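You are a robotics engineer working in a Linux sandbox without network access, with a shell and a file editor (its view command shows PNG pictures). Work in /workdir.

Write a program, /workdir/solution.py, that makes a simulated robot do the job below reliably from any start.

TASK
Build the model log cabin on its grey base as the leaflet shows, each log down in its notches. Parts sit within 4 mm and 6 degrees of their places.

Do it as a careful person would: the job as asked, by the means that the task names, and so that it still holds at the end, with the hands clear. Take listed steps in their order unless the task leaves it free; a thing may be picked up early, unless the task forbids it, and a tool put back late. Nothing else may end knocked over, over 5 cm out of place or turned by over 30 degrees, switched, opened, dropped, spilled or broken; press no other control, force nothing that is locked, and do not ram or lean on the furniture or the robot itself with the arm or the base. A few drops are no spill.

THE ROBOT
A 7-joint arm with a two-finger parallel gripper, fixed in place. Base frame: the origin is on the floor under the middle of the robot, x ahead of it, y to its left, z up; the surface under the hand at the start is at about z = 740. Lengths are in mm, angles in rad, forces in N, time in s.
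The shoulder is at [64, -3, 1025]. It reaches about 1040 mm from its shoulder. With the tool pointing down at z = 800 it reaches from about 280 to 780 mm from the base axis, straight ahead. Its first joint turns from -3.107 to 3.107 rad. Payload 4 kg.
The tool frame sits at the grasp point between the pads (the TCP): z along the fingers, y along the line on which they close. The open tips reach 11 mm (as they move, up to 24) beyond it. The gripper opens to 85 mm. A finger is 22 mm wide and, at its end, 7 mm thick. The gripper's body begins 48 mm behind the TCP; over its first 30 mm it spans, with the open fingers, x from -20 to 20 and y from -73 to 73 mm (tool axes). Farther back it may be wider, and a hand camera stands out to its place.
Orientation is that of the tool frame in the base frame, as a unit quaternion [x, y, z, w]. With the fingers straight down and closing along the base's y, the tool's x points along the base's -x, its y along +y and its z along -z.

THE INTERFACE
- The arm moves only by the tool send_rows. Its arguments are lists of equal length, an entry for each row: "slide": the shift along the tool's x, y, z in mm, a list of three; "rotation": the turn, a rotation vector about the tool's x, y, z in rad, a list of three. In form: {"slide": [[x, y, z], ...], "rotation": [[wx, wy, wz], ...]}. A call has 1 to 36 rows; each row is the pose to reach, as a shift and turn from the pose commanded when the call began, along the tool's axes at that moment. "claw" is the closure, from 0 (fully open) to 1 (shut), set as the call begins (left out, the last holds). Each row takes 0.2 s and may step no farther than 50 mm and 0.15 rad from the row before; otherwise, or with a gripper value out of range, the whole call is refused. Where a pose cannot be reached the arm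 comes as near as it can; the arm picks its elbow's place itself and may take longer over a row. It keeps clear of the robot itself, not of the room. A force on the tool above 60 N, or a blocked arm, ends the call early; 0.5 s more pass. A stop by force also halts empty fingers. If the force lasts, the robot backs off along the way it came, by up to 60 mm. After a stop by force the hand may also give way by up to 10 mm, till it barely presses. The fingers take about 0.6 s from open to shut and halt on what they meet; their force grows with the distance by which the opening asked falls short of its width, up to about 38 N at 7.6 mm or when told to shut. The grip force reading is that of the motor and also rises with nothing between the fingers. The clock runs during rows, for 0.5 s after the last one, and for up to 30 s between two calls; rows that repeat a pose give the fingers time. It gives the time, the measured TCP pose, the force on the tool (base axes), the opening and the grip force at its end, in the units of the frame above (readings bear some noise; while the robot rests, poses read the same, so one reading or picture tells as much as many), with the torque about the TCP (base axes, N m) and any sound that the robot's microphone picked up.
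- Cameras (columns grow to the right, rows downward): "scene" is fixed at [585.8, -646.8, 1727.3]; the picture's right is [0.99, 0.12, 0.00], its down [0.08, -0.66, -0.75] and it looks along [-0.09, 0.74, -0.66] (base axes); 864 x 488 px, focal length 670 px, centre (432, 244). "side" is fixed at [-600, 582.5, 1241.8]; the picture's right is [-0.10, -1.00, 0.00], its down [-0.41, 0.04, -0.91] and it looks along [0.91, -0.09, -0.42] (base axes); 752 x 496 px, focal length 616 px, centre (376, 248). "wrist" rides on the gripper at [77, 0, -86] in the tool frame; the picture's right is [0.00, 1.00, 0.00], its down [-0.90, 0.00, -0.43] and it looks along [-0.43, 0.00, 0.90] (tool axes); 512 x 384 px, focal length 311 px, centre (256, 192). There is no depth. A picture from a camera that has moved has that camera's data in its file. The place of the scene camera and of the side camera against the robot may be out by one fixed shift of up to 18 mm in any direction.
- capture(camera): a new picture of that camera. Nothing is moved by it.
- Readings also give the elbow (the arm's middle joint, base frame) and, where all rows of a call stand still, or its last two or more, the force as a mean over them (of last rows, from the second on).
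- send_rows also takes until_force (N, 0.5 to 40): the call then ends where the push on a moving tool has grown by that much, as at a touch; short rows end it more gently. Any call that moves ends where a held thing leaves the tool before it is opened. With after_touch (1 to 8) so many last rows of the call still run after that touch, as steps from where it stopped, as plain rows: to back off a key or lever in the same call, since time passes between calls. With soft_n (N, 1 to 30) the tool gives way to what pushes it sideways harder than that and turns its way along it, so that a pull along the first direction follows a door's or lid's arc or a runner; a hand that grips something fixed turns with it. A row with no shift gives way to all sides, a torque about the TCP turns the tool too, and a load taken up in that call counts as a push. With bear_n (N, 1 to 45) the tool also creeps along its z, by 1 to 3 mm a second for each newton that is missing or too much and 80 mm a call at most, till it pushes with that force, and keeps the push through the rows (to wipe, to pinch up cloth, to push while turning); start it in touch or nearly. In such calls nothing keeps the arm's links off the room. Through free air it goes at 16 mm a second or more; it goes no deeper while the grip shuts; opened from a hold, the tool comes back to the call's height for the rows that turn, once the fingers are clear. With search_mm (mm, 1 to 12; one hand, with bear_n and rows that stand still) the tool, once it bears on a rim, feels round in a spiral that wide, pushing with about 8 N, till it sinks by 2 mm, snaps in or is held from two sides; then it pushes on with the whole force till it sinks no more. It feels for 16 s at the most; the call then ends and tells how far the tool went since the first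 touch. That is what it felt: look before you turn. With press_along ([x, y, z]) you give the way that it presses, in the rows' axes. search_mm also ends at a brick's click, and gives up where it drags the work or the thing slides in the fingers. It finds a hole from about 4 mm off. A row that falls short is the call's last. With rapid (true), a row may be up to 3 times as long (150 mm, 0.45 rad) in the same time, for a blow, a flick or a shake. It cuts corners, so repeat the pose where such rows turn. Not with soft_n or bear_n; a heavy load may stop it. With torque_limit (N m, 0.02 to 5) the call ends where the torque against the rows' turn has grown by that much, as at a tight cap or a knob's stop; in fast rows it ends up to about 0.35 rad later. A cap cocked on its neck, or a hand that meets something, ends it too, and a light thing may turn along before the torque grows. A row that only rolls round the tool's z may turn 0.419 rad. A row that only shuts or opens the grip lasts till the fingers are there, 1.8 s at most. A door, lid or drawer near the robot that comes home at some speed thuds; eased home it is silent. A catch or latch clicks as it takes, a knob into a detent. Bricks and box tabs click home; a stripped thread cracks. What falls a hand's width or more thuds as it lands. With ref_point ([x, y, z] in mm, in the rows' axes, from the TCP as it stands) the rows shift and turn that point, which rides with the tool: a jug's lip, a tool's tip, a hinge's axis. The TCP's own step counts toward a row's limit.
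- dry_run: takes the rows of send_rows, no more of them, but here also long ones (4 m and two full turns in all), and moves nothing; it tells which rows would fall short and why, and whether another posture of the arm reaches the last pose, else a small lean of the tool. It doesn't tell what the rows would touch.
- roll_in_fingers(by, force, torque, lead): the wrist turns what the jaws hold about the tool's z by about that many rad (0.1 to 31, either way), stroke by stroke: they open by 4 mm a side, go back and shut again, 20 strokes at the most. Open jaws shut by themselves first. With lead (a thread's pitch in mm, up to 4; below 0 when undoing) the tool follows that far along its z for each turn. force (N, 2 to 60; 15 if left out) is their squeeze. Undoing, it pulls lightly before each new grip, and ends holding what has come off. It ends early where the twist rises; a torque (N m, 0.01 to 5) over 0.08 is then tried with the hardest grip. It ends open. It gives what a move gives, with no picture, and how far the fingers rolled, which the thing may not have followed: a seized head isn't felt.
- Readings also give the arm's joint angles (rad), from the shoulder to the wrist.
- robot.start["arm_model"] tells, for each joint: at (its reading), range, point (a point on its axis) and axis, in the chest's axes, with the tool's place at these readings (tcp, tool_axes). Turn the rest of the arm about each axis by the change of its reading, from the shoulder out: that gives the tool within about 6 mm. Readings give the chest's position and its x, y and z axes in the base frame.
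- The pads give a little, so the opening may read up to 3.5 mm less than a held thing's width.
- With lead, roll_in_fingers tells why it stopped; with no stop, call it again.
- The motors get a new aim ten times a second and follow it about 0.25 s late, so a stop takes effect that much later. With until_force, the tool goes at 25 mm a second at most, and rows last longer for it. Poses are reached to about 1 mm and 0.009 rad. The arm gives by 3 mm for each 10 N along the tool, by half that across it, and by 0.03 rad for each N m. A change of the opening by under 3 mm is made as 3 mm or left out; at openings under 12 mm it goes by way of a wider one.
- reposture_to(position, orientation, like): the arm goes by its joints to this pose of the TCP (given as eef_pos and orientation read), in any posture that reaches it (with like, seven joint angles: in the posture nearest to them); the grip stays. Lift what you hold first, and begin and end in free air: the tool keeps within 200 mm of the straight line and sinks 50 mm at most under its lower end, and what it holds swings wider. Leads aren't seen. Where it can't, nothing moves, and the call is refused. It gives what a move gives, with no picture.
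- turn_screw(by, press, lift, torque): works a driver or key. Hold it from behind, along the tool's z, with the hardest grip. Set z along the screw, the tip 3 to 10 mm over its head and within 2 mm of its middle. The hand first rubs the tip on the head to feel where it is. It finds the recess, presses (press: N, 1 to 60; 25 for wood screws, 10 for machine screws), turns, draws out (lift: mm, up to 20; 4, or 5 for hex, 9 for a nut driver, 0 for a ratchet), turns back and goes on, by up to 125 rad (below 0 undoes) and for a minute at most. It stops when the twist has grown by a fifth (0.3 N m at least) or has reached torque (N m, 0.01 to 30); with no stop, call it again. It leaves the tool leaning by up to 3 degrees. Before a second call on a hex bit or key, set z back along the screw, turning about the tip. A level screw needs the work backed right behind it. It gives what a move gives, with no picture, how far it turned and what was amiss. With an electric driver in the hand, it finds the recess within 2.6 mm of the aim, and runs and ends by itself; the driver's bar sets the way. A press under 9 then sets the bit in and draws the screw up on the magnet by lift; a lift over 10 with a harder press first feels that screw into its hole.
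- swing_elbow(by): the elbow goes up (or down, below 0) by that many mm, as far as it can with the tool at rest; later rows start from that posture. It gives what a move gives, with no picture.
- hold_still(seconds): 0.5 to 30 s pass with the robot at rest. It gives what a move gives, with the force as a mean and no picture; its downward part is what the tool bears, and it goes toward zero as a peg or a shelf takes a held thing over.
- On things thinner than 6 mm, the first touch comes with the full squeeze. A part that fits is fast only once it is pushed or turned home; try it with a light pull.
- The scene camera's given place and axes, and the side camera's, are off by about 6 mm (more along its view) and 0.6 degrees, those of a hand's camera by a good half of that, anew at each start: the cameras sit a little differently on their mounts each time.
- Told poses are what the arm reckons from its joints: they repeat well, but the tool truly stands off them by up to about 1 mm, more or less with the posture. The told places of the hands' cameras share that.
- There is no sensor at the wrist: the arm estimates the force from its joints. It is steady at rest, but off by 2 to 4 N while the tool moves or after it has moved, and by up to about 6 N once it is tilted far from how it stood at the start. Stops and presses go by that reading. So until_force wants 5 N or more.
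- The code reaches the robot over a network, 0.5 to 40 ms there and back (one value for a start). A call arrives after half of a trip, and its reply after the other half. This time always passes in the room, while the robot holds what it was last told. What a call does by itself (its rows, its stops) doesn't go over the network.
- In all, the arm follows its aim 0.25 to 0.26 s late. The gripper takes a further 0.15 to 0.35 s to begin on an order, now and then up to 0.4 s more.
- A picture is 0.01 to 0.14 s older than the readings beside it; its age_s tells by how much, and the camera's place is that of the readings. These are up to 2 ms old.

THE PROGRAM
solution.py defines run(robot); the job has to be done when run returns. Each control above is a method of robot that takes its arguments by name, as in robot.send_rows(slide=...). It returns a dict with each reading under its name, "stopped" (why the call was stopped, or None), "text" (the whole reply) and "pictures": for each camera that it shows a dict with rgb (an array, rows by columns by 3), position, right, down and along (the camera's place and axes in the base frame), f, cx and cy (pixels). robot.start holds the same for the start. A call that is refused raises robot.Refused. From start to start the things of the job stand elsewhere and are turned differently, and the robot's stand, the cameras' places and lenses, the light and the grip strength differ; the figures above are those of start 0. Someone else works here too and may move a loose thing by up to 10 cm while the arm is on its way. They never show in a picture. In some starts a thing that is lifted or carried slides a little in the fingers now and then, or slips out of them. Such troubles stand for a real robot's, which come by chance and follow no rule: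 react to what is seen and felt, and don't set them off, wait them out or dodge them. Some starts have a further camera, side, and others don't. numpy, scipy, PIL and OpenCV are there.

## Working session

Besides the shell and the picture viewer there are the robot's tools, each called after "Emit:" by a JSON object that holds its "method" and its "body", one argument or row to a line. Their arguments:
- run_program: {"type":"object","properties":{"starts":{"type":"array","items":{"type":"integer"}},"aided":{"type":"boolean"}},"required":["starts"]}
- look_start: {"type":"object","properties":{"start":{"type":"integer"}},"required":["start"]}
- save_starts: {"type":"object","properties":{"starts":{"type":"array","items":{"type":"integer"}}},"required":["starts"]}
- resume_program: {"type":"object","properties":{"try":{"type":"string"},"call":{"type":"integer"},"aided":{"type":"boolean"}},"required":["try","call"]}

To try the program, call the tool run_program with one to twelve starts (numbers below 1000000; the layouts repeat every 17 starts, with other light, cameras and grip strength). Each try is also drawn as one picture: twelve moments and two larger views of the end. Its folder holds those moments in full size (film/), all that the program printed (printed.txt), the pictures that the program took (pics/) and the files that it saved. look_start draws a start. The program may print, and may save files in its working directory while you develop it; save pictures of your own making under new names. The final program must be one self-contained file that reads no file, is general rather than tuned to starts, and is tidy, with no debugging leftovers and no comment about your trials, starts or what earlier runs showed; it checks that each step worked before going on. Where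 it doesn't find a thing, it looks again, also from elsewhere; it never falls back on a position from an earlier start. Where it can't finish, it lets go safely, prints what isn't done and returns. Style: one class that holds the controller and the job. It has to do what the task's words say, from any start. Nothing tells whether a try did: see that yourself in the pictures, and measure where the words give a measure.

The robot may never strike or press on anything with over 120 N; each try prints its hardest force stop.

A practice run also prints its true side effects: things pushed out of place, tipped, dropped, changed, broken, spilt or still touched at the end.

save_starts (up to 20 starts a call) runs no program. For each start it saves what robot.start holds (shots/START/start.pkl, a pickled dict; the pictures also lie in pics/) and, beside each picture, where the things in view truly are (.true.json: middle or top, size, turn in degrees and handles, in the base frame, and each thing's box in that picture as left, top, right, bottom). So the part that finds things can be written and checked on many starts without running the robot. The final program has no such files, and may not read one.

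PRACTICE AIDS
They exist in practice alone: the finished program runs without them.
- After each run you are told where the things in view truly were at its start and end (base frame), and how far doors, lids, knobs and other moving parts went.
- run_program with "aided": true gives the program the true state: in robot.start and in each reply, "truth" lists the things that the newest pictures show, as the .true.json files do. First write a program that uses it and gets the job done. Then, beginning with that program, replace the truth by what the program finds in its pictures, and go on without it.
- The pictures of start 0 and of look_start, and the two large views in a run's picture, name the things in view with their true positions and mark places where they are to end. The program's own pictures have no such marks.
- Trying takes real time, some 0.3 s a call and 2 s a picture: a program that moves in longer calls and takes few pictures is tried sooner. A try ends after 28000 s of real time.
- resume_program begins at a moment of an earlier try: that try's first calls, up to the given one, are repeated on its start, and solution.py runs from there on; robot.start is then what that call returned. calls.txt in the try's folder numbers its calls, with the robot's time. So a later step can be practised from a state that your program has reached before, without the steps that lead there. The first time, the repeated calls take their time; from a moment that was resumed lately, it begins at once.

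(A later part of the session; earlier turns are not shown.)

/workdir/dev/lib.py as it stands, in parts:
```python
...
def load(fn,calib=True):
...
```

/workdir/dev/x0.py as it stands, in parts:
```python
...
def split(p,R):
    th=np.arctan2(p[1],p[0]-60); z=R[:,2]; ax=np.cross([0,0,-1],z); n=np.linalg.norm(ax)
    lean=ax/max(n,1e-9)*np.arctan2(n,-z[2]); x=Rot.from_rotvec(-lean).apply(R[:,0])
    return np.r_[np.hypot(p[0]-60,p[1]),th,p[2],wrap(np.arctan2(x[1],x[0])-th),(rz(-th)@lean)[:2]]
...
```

View /workdir/tmp/e0.png

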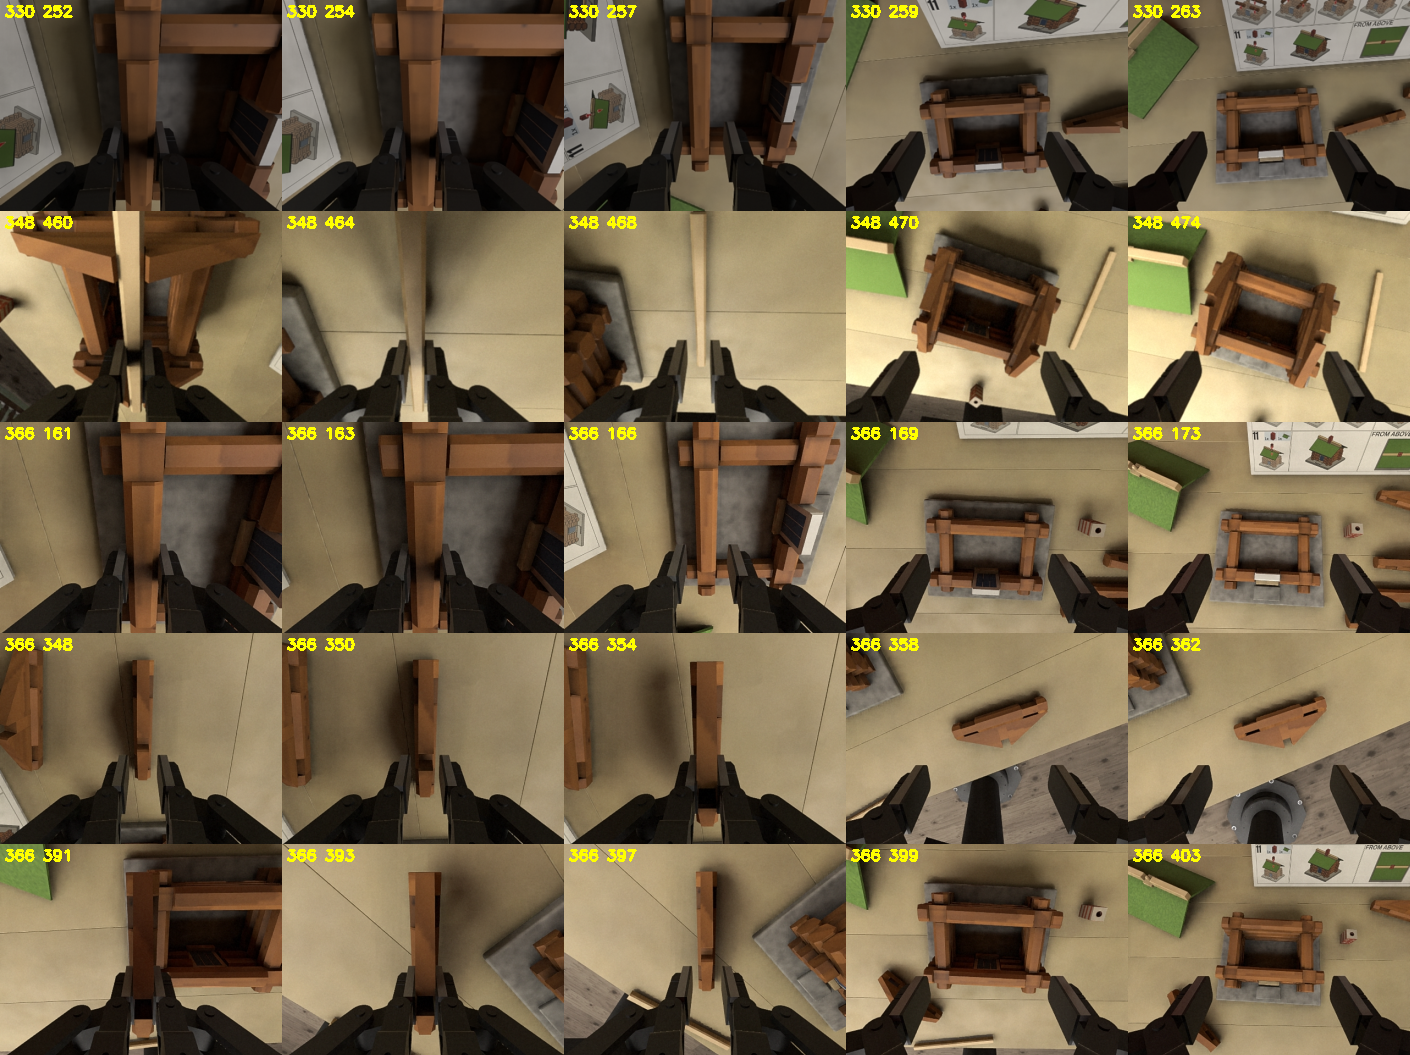

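View /workdir/runs/033_start348/film.png

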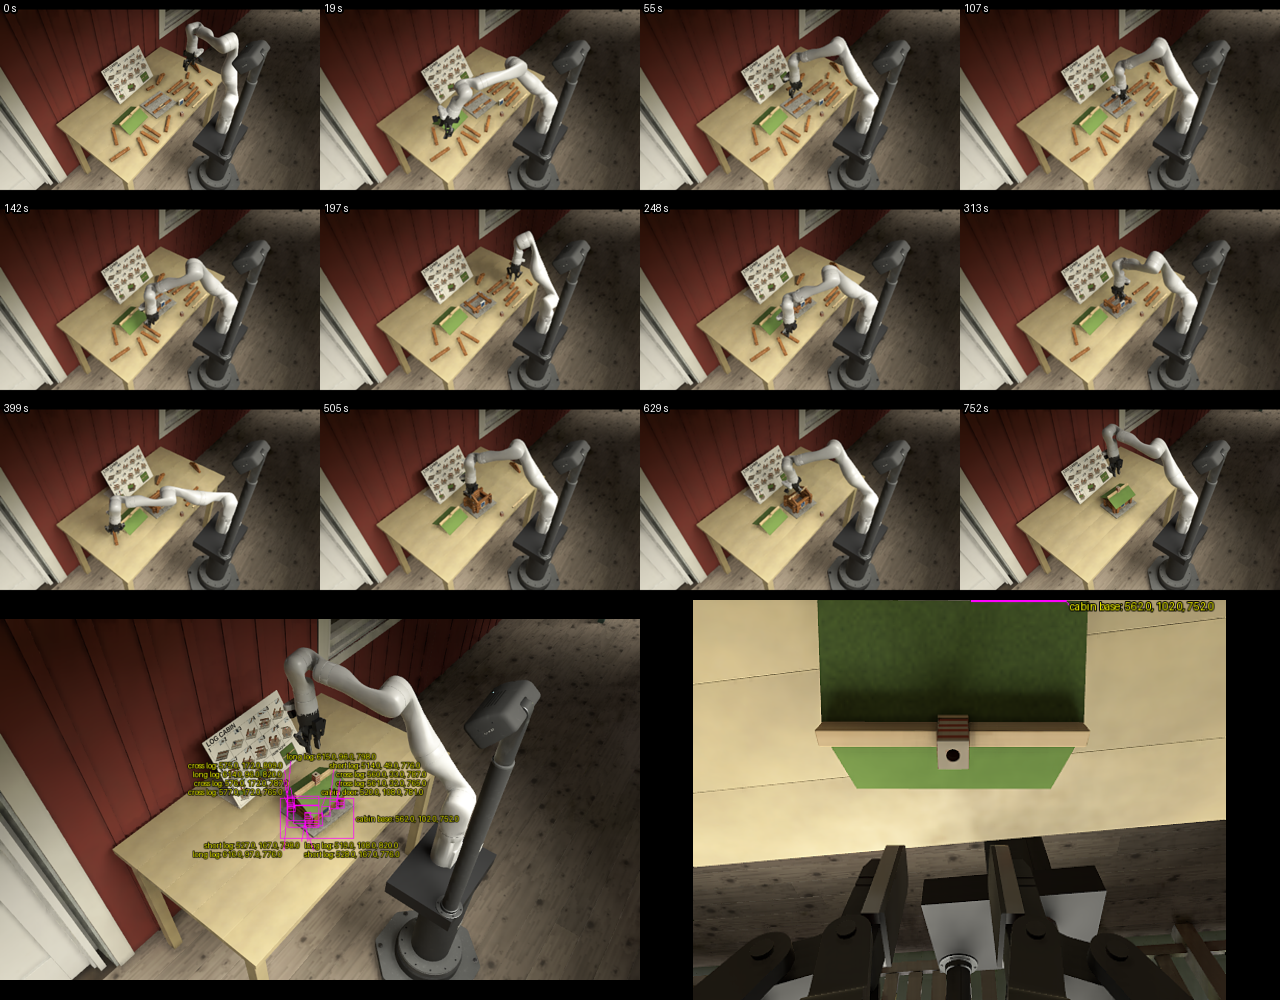

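```bash
cd /workdir && sed -n 330,500p runs/033_start348/calls.txt | cut -c1-200; ls runs/033_start348/pics | tail -60 | tr '\n' ' '
```

```text
330 536.5 s send_rows
331 536.5 s capture
332 539.3 s send_rows
333 539.3 s capture
334 540.7 s send_rows
335 542.7 s send_rows
336 542.7 s capture
337 549.4 s send_rows
338 549.4 s capture
339 551.5 s send_rows
340 551.6 s capture
341 553.9 s send_rows
342 555.2 s send_rows
343 556.4 s send_rows
344 556.4 s capture
345 565.7 s send_rows
346 568.0 s send_rows
347 568.0 s capture
348 570.6 s send_rows
349 570.6 s capture
350 573.5 s send_rows
351 573.5 s capture
352 574.6 s send_rows
353 575.6 s send_rows
354 575.6 s capture
355 578.1 s send_rows
356 578.1 s capture
357 579.2 s send_rows
358 580.2 s send_rows
359 580.2 s capture
360 582.9 s send_rows
361 582.9 s capture
362 583.9 s send_rows
363 584.9 s send_rows
364 584.9 s capture
365 587.5 s send_rows
366 587.5 s capture
367 588.6 s send_rows
368 589.5 s send_rows
369 589.5 s capture
370 592.0 s send_rows
371 592.1 s capture
372 593.2 s send_rows
373 594.1 s send_rows
374 594.1 s capture
375 596.8 s send_rows
376 596.8 s capture
377 597.9 s send_rows
378 598.8 s send_rows
379 598.8 s capture
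380 601.7 s send_rows
381 601.7 s capture
382 602.8 s send_rows
383 603.7 s send_rows
384 603.7 s capture
385 606.4 s send_rows
386 606.4 s capture
387 607.5 s send_rows
388 608.4 s send_rows
389 608.4 s capture
390 611.3 s send_rows
391 611.3 s capture
392 612.4 s send_rows
393 613.3 s send_rows
394 613.3 s capture
395 615.8 s send_rows
396 615.8 s capture
397 616.9 s send_rows
398 617.8 s send_rows
399 617.8 s capture
400 620.2 s send_rows
401 620.2 s capture
402 621.2 s send_rows
403 622.2 s send_rows
404 622.2 s capture
405 624.4 s send_rows
406 624.4 s capture
407 625.5 s send_rows
408 626.4 s send_rows
409 626.4 s capture
410 628.6 s send_rows
411 628.6 s capture
412 629.6 s send_rows
413 630.6 s send_rows
414 630.6 s capture
415 633.1 s send_rows
416 633.1 s capture
417 634.1 s send_rows
418 635.0 s send_rows
419 635.0 s capture
420 637.4 s send_rows
421 637.4 s capture
422 638.4 s send_rows
423 639.5 s send_rows
424 647.5 s send_rows
425 647.6 s capture
426 649.0 s send_rows
427 650.3 s send_rows
428 652.2 s send_rows
429 652.2 s capture
430 655.5 s send_rows
431 655.5 s capture
432 658.3 s send_rows
433 658.3 s capture
434 660.9 s send_rows
435 660.9 s capture
436 663.4 s send_rows
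437 663.4 s capture
438 672.6 s send_rows
439 672.6 s capture
440 674.7 s send_rows
441 674.7 s capture
442 677.0 s send_rows
443 678.3 s send_rows
444 679.5 s send_rows
445 679.5 s capture
446 684.8 s send_rows
447 684.8 s capture
448 687.1 s send_rows
449 687.1 s capture
450 689.4 s send_rows
451 689.4 s capture
452 690.4 s send_rows
453 691.3 s send_rows
454 691.3 s capture
455 693.5 s send_rows
456 693.5 s capture
457 695.4 s send_rows
458 697.3 s send_rows
459 697.3 s capture
460 702.2 s send_rows
461 702.2 s capture
462 704.4 s send_rows
463 704.4 s capture
464 706.8 s send_rows
465 708.1 s send_rows
466 709.2 s send_rows
467 709.2 s capture
468 714.9 s send_rows
469 714.9 s capture
470 716.8 s send_rows
471 716.8 s capture
472 718.4 s send_rows
473 718.4 s capture
474 720.1 s send_rows
475 722.0 s send_rows
476 722.0 s capture
477 727.8 s send_rows
478 727.8 s capture
479 729.9 s send_rows
480 729.9 s capture
481 732.2 s send_rows
482 733.5 s send_rows
483 734.6 s send_rows
484 734.6 s capture
485 739.5 s send_rows
486 739.6 s capture
487 742.7 s send_rows
488 742.7 s capture
489 745.5 s send_rows
490 745.5 s capture
491 746.9 s send_rows
492 748.8 s send_rows
493 748.8 s capture
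494 751.6 s send_rows
460_wrist.json 460_wrist.png 464_wrist.json 464_wrist.png 468_wrist.json 468_wrist.png 470_wrist.json 470_wrist.png 472_wrist.json 472_wrist.png 474_wrist.json 474_wrist.png 477_wrist.json 477_wrist.png 479_wrist.json 479_wrist.png 481_wrist.json 481_wrist.png 485_wrist.json 485_wrist.png 487_wrist.json 487_wrist.png 489_wrist.json 489_wrist.png 491_wrist.json 491_wrist.png 494_wrist.json 494_wrist.png 496_wrist.json 496_wrist.png 499_wrist.json 499_wrist.png 502_wrist.json 502_wrist.png 504_wrist.json 504_wrist.png 508_wrist.json 508_wrist.png 510_wrist.json 510_wrist.png 512_wrist.json 512_wrist.png 514_wrist.json 514_wrist.png 517_wrist.json 517_wrist.png 519_wrist.json 519_wrist.png 521_wrist.json 521_wrist.png 525_wrist.json 525_wrist.png 528_wrist.json 528_wrist.png 530_wrist.json 530_wrist.png 532_wrist.json 532_wrist.png 535_wrist.json 535_wrist.png 
```

```bash
cd /workdir && cat src/g_job.py
```

```text
    # ------------------------------------------------------------ handling

    def holding(self):
        """Whether the fingers still have the part; if not, it is given up for lost and the hand is drawn up."""
        if not self.held or self.reading['opening'] > self.held.width - 5:
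            return bool(self.held)
        part = self.held.part
        part.T, self.held = self.tool() @ self.held.seat, None
        self.shaken = self.shaken or self.by_cabin(part)
        self.forget(part)
        self.rise(70)
        return False

    def grasp(self, grip):
        """Goes down on a part, with two looks on the way, and shuts the fingers. Returns how it sits then, or None."""
        part = grip.part
        planned = part.T @ grip.take
        for back in (38, 0):
            self.review([self.look()], part)
            tool = part.T @ grip.take
            if self.lost or apart(tool, planned)[0] > 5 or apart(tool, planned)[1] > 0.2:
                return None
            self.send(self.path([tool @ pose((0, 0, -back))], 10), touching=not back, until_force=8)
        if (inv(tool) @ self.tool())[2, 3] > -3.5:
            if self.adrift:
                self.send(self.path([self.tool() @ pose((0, 0, -2))]))
            self.fingers(0)
            if abs(self.reading['opening'] - grip.width) < 4.5:
                return inv(grip.held @ untwist(twist(inv(tool) @ self.tool()) * (1, 0, 1, 0, 1, 0)))
            self.fingers(grip.opening)
        self.forget(part)
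        return None

    def pick(self, grip):
        """Takes a part and lifts it. Tells whether it is in the hand."""
        above = grip.part.T @ grip.take @ pose((0, 0, -70))
        if self.travel(above, grip.opening):
            return False
        seat = self.grasp(grip)
        if seat is None:
            self.send(self.path([above]))
            return False
        self.held, start = Record(part=grip.part, width=grip.width, seat=seat, taken=seat), self.aim
        self.rise(35)
        if self.holding() and self.see_held(self.look(), apart(grip.held, grip.take)[1]) < 0.18:
            self.feel([start], 8)
            self.release(grip.opening)
            self.forget(grip.part)
        return self.held is not None

    def release(self, opening):
        """Lets go, backs away and returns the view from there."""
        self.held.part.T, self.held = self.tool() @ self.held.seat, None
        self.fingers(opening)
        self.send(self.path([self.aim @ pose((0, 0, -25)), self.aim @ pose((0, 0, -70))], 20))
        return self.look()

    def over(self, slot, way, offset, height):
        """The tool pose that holds the part over a place, a little beside it."""
        return flat(0, 0, height) @ self.goal(slot) @ flat(*offset, 0) @ way.against @ inv(self.held.seat)

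    def check(self, slot):
        """Looks at the held part and at the cabin below it. Tells whether both are as they should be."""
        if not self.holding():
            return False
        view = self.look()
        if self.see_held(view) < 0.15:
            return False
        self.shaken = not self.see_cabin([view], slot.step - 1)
        return not self.shaken

    def put(self, slot):
        """Sets the held part down in a place, with fresh looks on the way; where it sticks, a little beside.

        Returns the view after letting go, or None.
        """
        part, lead, bumps = self.held.part, KINDS[slot.kind].lead, 0
        way = self.set_down(part, inv(self.held.seat), self.held.width, self.goal(slot))
        if not way:
            return None
        if self.travel(self.over(slot, way, (0, 0), lead + 25)) or not self.check(slot):
            self.shaken = self.holding() or self.shaken
            return None
        for offset in sorted(itertools.product(both_ways(0, 1.1, 2.2), both_ways(0, 1.2)), key=norm):
            opening, tight = self.room(self.over(slot, way, (0, 0), 0), self.held.width, self.others())
            if np.isinf(tight) or bumps > 2:
                break
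            self.send(self.path([self.over(slot, way, offset, lead + 3)], 15), until_force=10)
            if not self.check(slot):
                break
            tool = self.over(slot, way, offset, 0)
            self.feel([flat(0, 0, lead + 1.5) @ tool, tool], 5)
            if not self.holding():
                return None
            target = tool @ self.held.seat
            self.see_held(self.look())
            high = (apply(part.T, part.shape.corners) - apply(target, part.shape.corners))[:, 2]
            self.note(' down', *map(float, offset), self.tool()[2, 3] - tool[2, 3], high.mean(), high.max())
            if self.tool()[2, 3] - tool[2, 3] < 1.5 or (high.mean() < 3 and high.max() < 4.8):
                return self.release(opening)
            bumps += high.mean() > lead + 2.5
            self.rise(max(lead + 3 - high.mean(), 3))
        self.rise(lead + 20)
        self.shaken = True
        return None

    def put_aside(self, slot):
        """Sets the held part down on a free spot of the table."""
        part = self.held.part
        spot, opening = self.free_spot(slot)
        self.travel(flat(0, 0, 20) @ spot @ inv(self.held.seat))
        if self.holding():
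            self.see_held(self.look())
            self.feel([spot @ inv(self.held.seat)], 8)
        if self.holding():
            view = self.release(opening)
            part.T = resting(part.kind, spot, self.level)
            refit([view], [part], self.others(part), (1, 1, 0, 0, 0, 0.01), (3, 3, 0.5, 0.08, 0, 0.03),
                  flat(*part.T[:3, 3], yaw_of(part.T)))
            part.T = resting(part.kind, part.T, self.level)
            part.twins = KINDS[part.kind].twins
            part.votes = np.zeros(len(part.twins))
            if not self.confirm([view], part):
                self.forget(part)

    def shove(self, part):
        """Slides a part that can't be grasped to where it can. Tells whether there was a way."""
        stroke = self.plan_shove(part)
        if stroke:
            tools, opening = stroke
            if not self.travel(flat(0, 0, 20) @ tools[0], opening):
                self.feel(tools[:1], 8)
            if apart(self.aim, tools[0])[0] < 4:
                self.send(self.path(tools[1:], 10, False), touching=True, until_force=15)
            way = (tools[-1] - tools[0])[:3, 3] * (1, 1, 0)
            part.T = flat(*(self.aim[:2, 3] - tools[0][:2, 3]), 0) @ part.T
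            self.send(self.path([flat(*(-5 * way / norm(way))) @ self.aim]))
            self.rise(40)
            self.forget(part)
        return bool(stroke)

    def in_the_way(self):
        """The uppermost loose part that touches the cabin or lies on another part, or None."""
        strays = [x for x in self.loose() if self.by_cabin(x, 4) or gap(x.shape, x.T, self.others(x)) < 4
                  and (lowest(x.shape, x.T) > self.level + 4 or 0.06 < abs(x.T[2, 0]) < 0.99)]
        return max(strays, key=lambda x: apply(x.T, x.shape.corners)[:, 2].max(), default=None)

    def perches(self, slot):
        """Where a level hand can stand a fallen gable up: on the ends of the top logs, beside a free place."""
        return [Record(kind='gable', step=slot.step, place=flat(19 * np.sign(x.place[0, 3]), 0, 5.5) @ x.place)
                for x in self.slots if x.kind == slot.kind == 'gable' and not x.part]

    def choose_move(self, parts, slot):
        """The grip for one of the parts and the place that it is to go to, which is None for the table."""
        if parts[0].kind == slot.kind:
            fallen = [part for part in parts if abs(part.T[2, 2]) < 0.7]
            moves = [(self.choose_grip(fallen, self.goal(perch)), perch) for perch in self.perches(slot)]
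            if not any(grip for grip, _ in moves):
                moves = [(self.choose_grip(parts, self.goal(slot), 4 + 2 * slot.tries), slot)]
            if any(grip for grip, _ in moves):
                return min((move for move in moves if move[0]), key=lambda move: move[0].cost)
        return self.choose_grip(parts, None), None

    def work_on(self, slot):
        """Makes one move toward filling a place: puts a part there, or first where it can be taken better."""
        stray, goal = self.in_the_way(), self.goal(slot)
        parts = [stray] if stray else sorted(self.loose(slot.kind), key=lambda x: norm(x.T[:2, 3] - goal[:2, 3]))
        if not parts:
            raise RuntimeError(f'no {slot.kind} is to be found')
        on_cabin = bool(stray) and self.by_cabin(stray, 4)
        grip, place = (self.choose_grip(parts, None), None) if on_cabin else self.choose_move(parts, slot)
        self.note('grip', parts[0], place is slot or bool(place) and 'PERCH', grip and grip.cost, grip and apart(grip.take, grip.held)[1], grip and grip.opening)
        if not grip:
            if not any(map(self.shove, parts)):
                raise RuntimeError(f'the {parts[0].kind} cannot be grasped')
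        elif self.pick(grip):
            view = place and apart(inv(grip.held), self.held.seat)[0] < 9 and self.put(place)
            if view and not (self.adopt([view], grip.part, slot) if place is slot else self.confirm([view], grip.part)):
                self.forget(grip.part)
            if self.holding():
                self.put_aside(slot)
            self.shaken = self.shaken or on_cabin

    def let_go(self):
        """Leaves what the hand holds on whatever is below, and takes the hand clear."""
        if self.held:
            self.feel([flat(0, 0, -self.height(self.aim)) @ self.aim], 10)
            self.release(self.held.width + 8)
        self.rise(60)

    def build(self):
        """Does the whole job, or as much as can be done, and ends with the hand clear."""
        try:
            self.take_stock()
            while slot := self.next_slot():
                slot.tries += 1
                if slot.tries > 14:
                    raise RuntimeError(f'the {slot.kind} does not go into its place')
                self.find_missing()
                if self.shaken:
                    self.inspect()
                elif slot is self.next_slot():
                    self.work_on(slot)
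            print('The cabin is built.')
        except Exception as why:
            left = [f'{slot.kind} (step {slot.step})' for slot in self.slots if not slot.part]
            print(f'Not finished: {why}. Not in place: {", ".join(left)}.')
        with suppress(self.robot.Refused):
            self.let_go()
```

```bash
cd /workdir && ls runs/033_start348/pics/*_wrist.png | sed 's/.*\///; s/_wrist.png//' | tail -75 | tr '\n' ' '; python - <<'E'
import glob,cv2,numpy as np
F=sorted(glob.glob('/workdir/runs/033_start348/pics/*_wrist.png'))
n=lambda f:int(f.split('/')[-1][:3])
S=[f for f in F if 368<=n(f)<=404]
ims=[]
for f in S[:16]:
    a=cv2.resize(cv2.imread(f),None,fx=.7,fy=.7,interpolation=cv2.INTER_AREA); cv2.putText(a,str(n(f)),(4,16),0,.5,(0,255,255),2); ims.append(a)
while len(ims)%4: ims.append(ims[0]*0)
cv2.imwrite('/workdir/tmp/o.png',np.vstack([np.hstack(ims[i:i+4]) for i in range(0,len(ims),4)]))
E
```

```text
344 347 349 351 354 356 358 362 365 367 369 372 374 376 380 384 386 388 391 393 396 398 401 403 406 408 411 414 417 419 422 424 427 429 432 434 437 439 442 444 447 450 453 455 458 460 464 468 470 472 474 477 479 481 485 487 489 491 494 496 499 502 504 508 510 512 514 517 519 521 525 528 530 532 535 
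```

View /workdir/tmp/o.png

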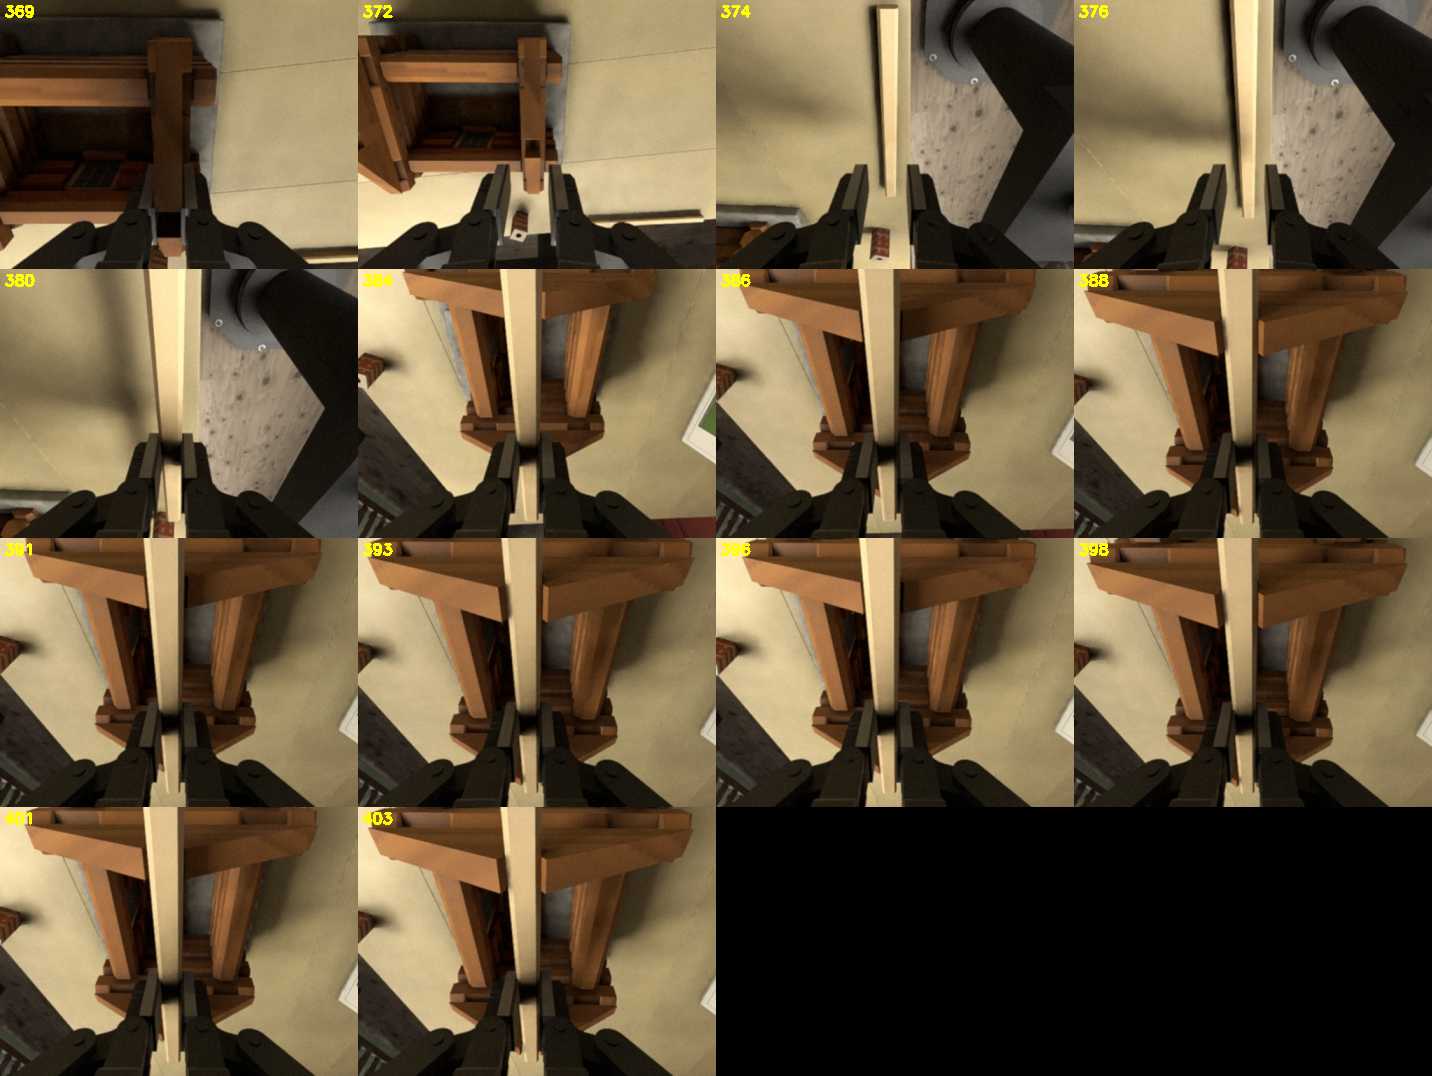

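```bash
cd /workdir && cat runs/033_start348/pics/388_wrist.json; python - <<'E'
import glob,json,numpy as np
F=sorted(glob.glob('/workdir/runs/033_start348/pics/*_wrist.json'))
n=lambda f:int(f.split('/')[-1][:3])
for f in F:
    if 372<=n(f)<=504:
        j=json.load(open(f)); 
        print(n(f),np.round(j['position'],1),np.round(j['along'],3),np.round(j['right'],3))
E
python - <<'E'
import glob,cv2,numpy as np
S=[f'/workdir/runs/033_start348/pics/{k}_wrist.png' for k in (388,458,464,477,481,487,489,494,496,499,502,504)]
n=lambda f:int(f.split('/')[-1][:3])
ims=[]
for f in S[:16]:
    a=cv2.resize(cv2.imread(f),None,fx=.8,fy=.8,interpolation=cv2.INTER_AREA); cv2.putText(a,str(n(f)),(4,16),0,.5,(0,255,255),2); ims.append(a)
while len(ims)%4: ims.append(ims[0]*0)
cv2.imwrite('/workdir/tmp/o.png',np.vstack([np.hstack(ims[i:i+4]) for i in range(0,len(ims),4)]))
E
```

```text
{"position": [581.3, 202.7, 955.5], "right": [0.9927, -0.1197, -0.0159], "down": [-0.0804, -0.753, 0.6531], "along": [-0.0901, -0.647, -0.7571], "f": 310.6, "cx": 256.0, "cy": 192.0, "age_s": 0.03}372 [ 635.    26.  1026.2] [-0.417  0.038 -0.908] [-0.109 -0.994  0.009]
374 [ 322.2 -258.5  892.6] [ 0.033  0.675 -0.737] [-0.999  0.046 -0.003]
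376 [ 323.3 -248.3  862. ] [ 0.033  0.675 -0.737] [-0.999  0.046 -0.003]
380 [ 324.1 -237.6  860.7] [ 0.034  0.679 -0.733] [-0.999  0.049 -0.001]
384 [580.2 206.5 991.5] [-0.076 -0.67  -0.738] [ 0.994 -0.113 -0.   ]
386 [582.5 205.6 966.5] [-0.094 -0.668 -0.738] [ 0.992 -0.122 -0.016]
388 [581.3 202.7 955.5] [-0.09  -0.647 -0.757] [ 0.993 -0.12  -0.016]
391 [582.1 201.2 967.2] [-0.094 -0.641 -0.761] [ 0.993 -0.12  -0.022]
393 [581.5 201.8 955.7] [-0.093 -0.646 -0.758] [ 0.992 -0.121 -0.019]
396 [582.4 203.3 967. ] [-0.098 -0.64  -0.762] [ 0.992 -0.121 -0.026]
398 [581.9 204.2 955.5] [-0.096 -0.646 -0.758] [ 0.992 -0.123 -0.022]
401 [583.  201.8 968.4] [-0.095 -0.636 -0.766] [ 0.992 -0.122 -0.022]
403 [583.7 202.9 955.1] [-0.099 -0.648 -0.755] [ 0.992 -0.122 -0.026]
406 [581.3 201.5 968.1] [-0.101 -0.64  -0.762] [ 0.992 -0.122 -0.028]
408 [581.4 202.8 955.4] [-0.1   -0.646 -0.756] [ 0.992 -0.123 -0.026]
411 [583.2 200.7 967.6] [-0.101 -0.64  -0.762] [ 0.992 -0.122 -0.029]
414 [582.2 201.4 956.1] [-0.094 -0.643 -0.76 ] [ 0.992 -0.123 -0.019]
417 [580.7 200.8 968. ] [-0.098 -0.637 -0.765] [ 0.992 -0.123 -0.024]
419 [580.3 201.5 955.9] [-0.097 -0.642 -0.76 ] [ 0.992 -0.124 -0.022]
422 [582.6 202.9 968.7] [-0.097 -0.642 -0.761] [ 0.992 -0.124 -0.022]
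424 [583.3 203.7 955.6] [-0.101 -0.645 -0.758] [ 0.992 -0.124 -0.026]
427 [579.9 202.8 968.9] [-0.101 -0.636 -0.765] [ 0.992 -0.124 -0.028]
429 [579.9 203.6 955.8] [-0.098 -0.643 -0.76 ] [ 0.992 -0.123 -0.025]
432 [580.9 200.2 967.9] [-0.099 -0.643 -0.76 ] [ 0.992 -0.123 -0.025]
434 [580.2 201.1 955.6] [-0.098 -0.643 -0.76 ] [ 0.992 -0.123 -0.024]
437 [580.4 204.  968.2] [-0.097 -0.637 -0.764] [ 0.992 -0.121 -0.026]
439 [581.4 205.7 955.3] [-0.101 -0.646 -0.756] [ 0.992 -0.121 -0.029]
442 [580.5 199.9 968.2] [-0.091 -0.64  -0.763] [ 0.993 -0.121 -0.017]
444 [582.1 201.  955.1] [-0.101 -0.648 -0.755] [ 0.992 -0.122 -0.029]
447 [578.6 199.6 968.9] [-0.095 -0.637 -0.765] [ 0.992 -0.12  -0.023]
450 [580.5 201.8 954.6] [-0.104 -0.65  -0.753] [ 0.992 -0.127 -0.026]
453 [581.7 204.4 967.9] [-0.095 -0.639 -0.763] [ 0.993 -0.119 -0.023]
455 [581.6 204.2 955.3] [-0.093 -0.647 -0.757] [ 0.992 -0.121 -0.019]
458 [579.1 204.3 968.1] [-0.092 -0.638 -0.765] [ 0.993 -0.12  -0.02 ]
460 [579.7 205.1 955.8] [-0.092 -0.644 -0.76 ] [ 0.992 -0.122 -0.017]
464 [702.3 -99.1 846.2] [-0.645  0.018 -0.764] [-0.003 -1.    -0.022]
468 [ 720.8 -100.6  898.7] [-0.645  0.018 -0.764] [-0.002 -1.    -0.022]
470 [ 649.7  118.7 1064.6] [-0.337 -0.069 -0.939] [ 0.196 -0.981  0.002]
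472 [ 584.2   11.3 1062.2] [-0.073  0.36  -0.93 ] [ 0.182 -0.912 -0.367]
474 [ 558.2  100.2 1079.8] [ 0.031  0.005 -1.   ] [ 0.196 -0.981  0.001]
477 [ 547.5  193.2 1061.9] [ 0.073 -0.362 -0.929] [ 0.182 -0.911  0.37 ]
479 [678.  -96.9 920.1] [-0.432 -0.001 -0.902] [-0.002 -1.     0.002]
481 [678.1 -96.8 887.9] [-0.431 -0.001 -0.902] [-0.002 -1.     0.002]
485 [677.9 -97.1 886.2] [-0.431 -0.001 -0.903] [-0.002 -1.     0.002]
487 [ 574.1  177.8 1017.7] [-0.049 -0.427 -0.903] [ 0.993 -0.12   0.002]
489 [576.  177.9 992.4] [-0.064 -0.429 -0.901] [ 0.993 -0.12  -0.013]
491 [576.1 178.7 976.9] [-0.063 -0.433 -0.899] [ 0.993 -0.118 -0.012]
494 [577.4 177.5 990.1] [-0.072 -0.435 -0.898] [ 0.993 -0.12  -0.022]
496 [577.3 177.3 976.8] [-0.07  -0.434 -0.898] [ 0.993 -0.12  -0.02 ]
499 [ 578.6  178.6 1043.7] [-0.075 -0.438 -0.896] [ 0.992 -0.121 -0.024]
502 [623.5 456.9 971.7] [ 0.016 -0.433 -0.901] [0.999 0.036 0.001]
504 [623.3 457.  939. ] [ 0.016 -0.433 -0.901] [0.999 0.036 0.   ]
```

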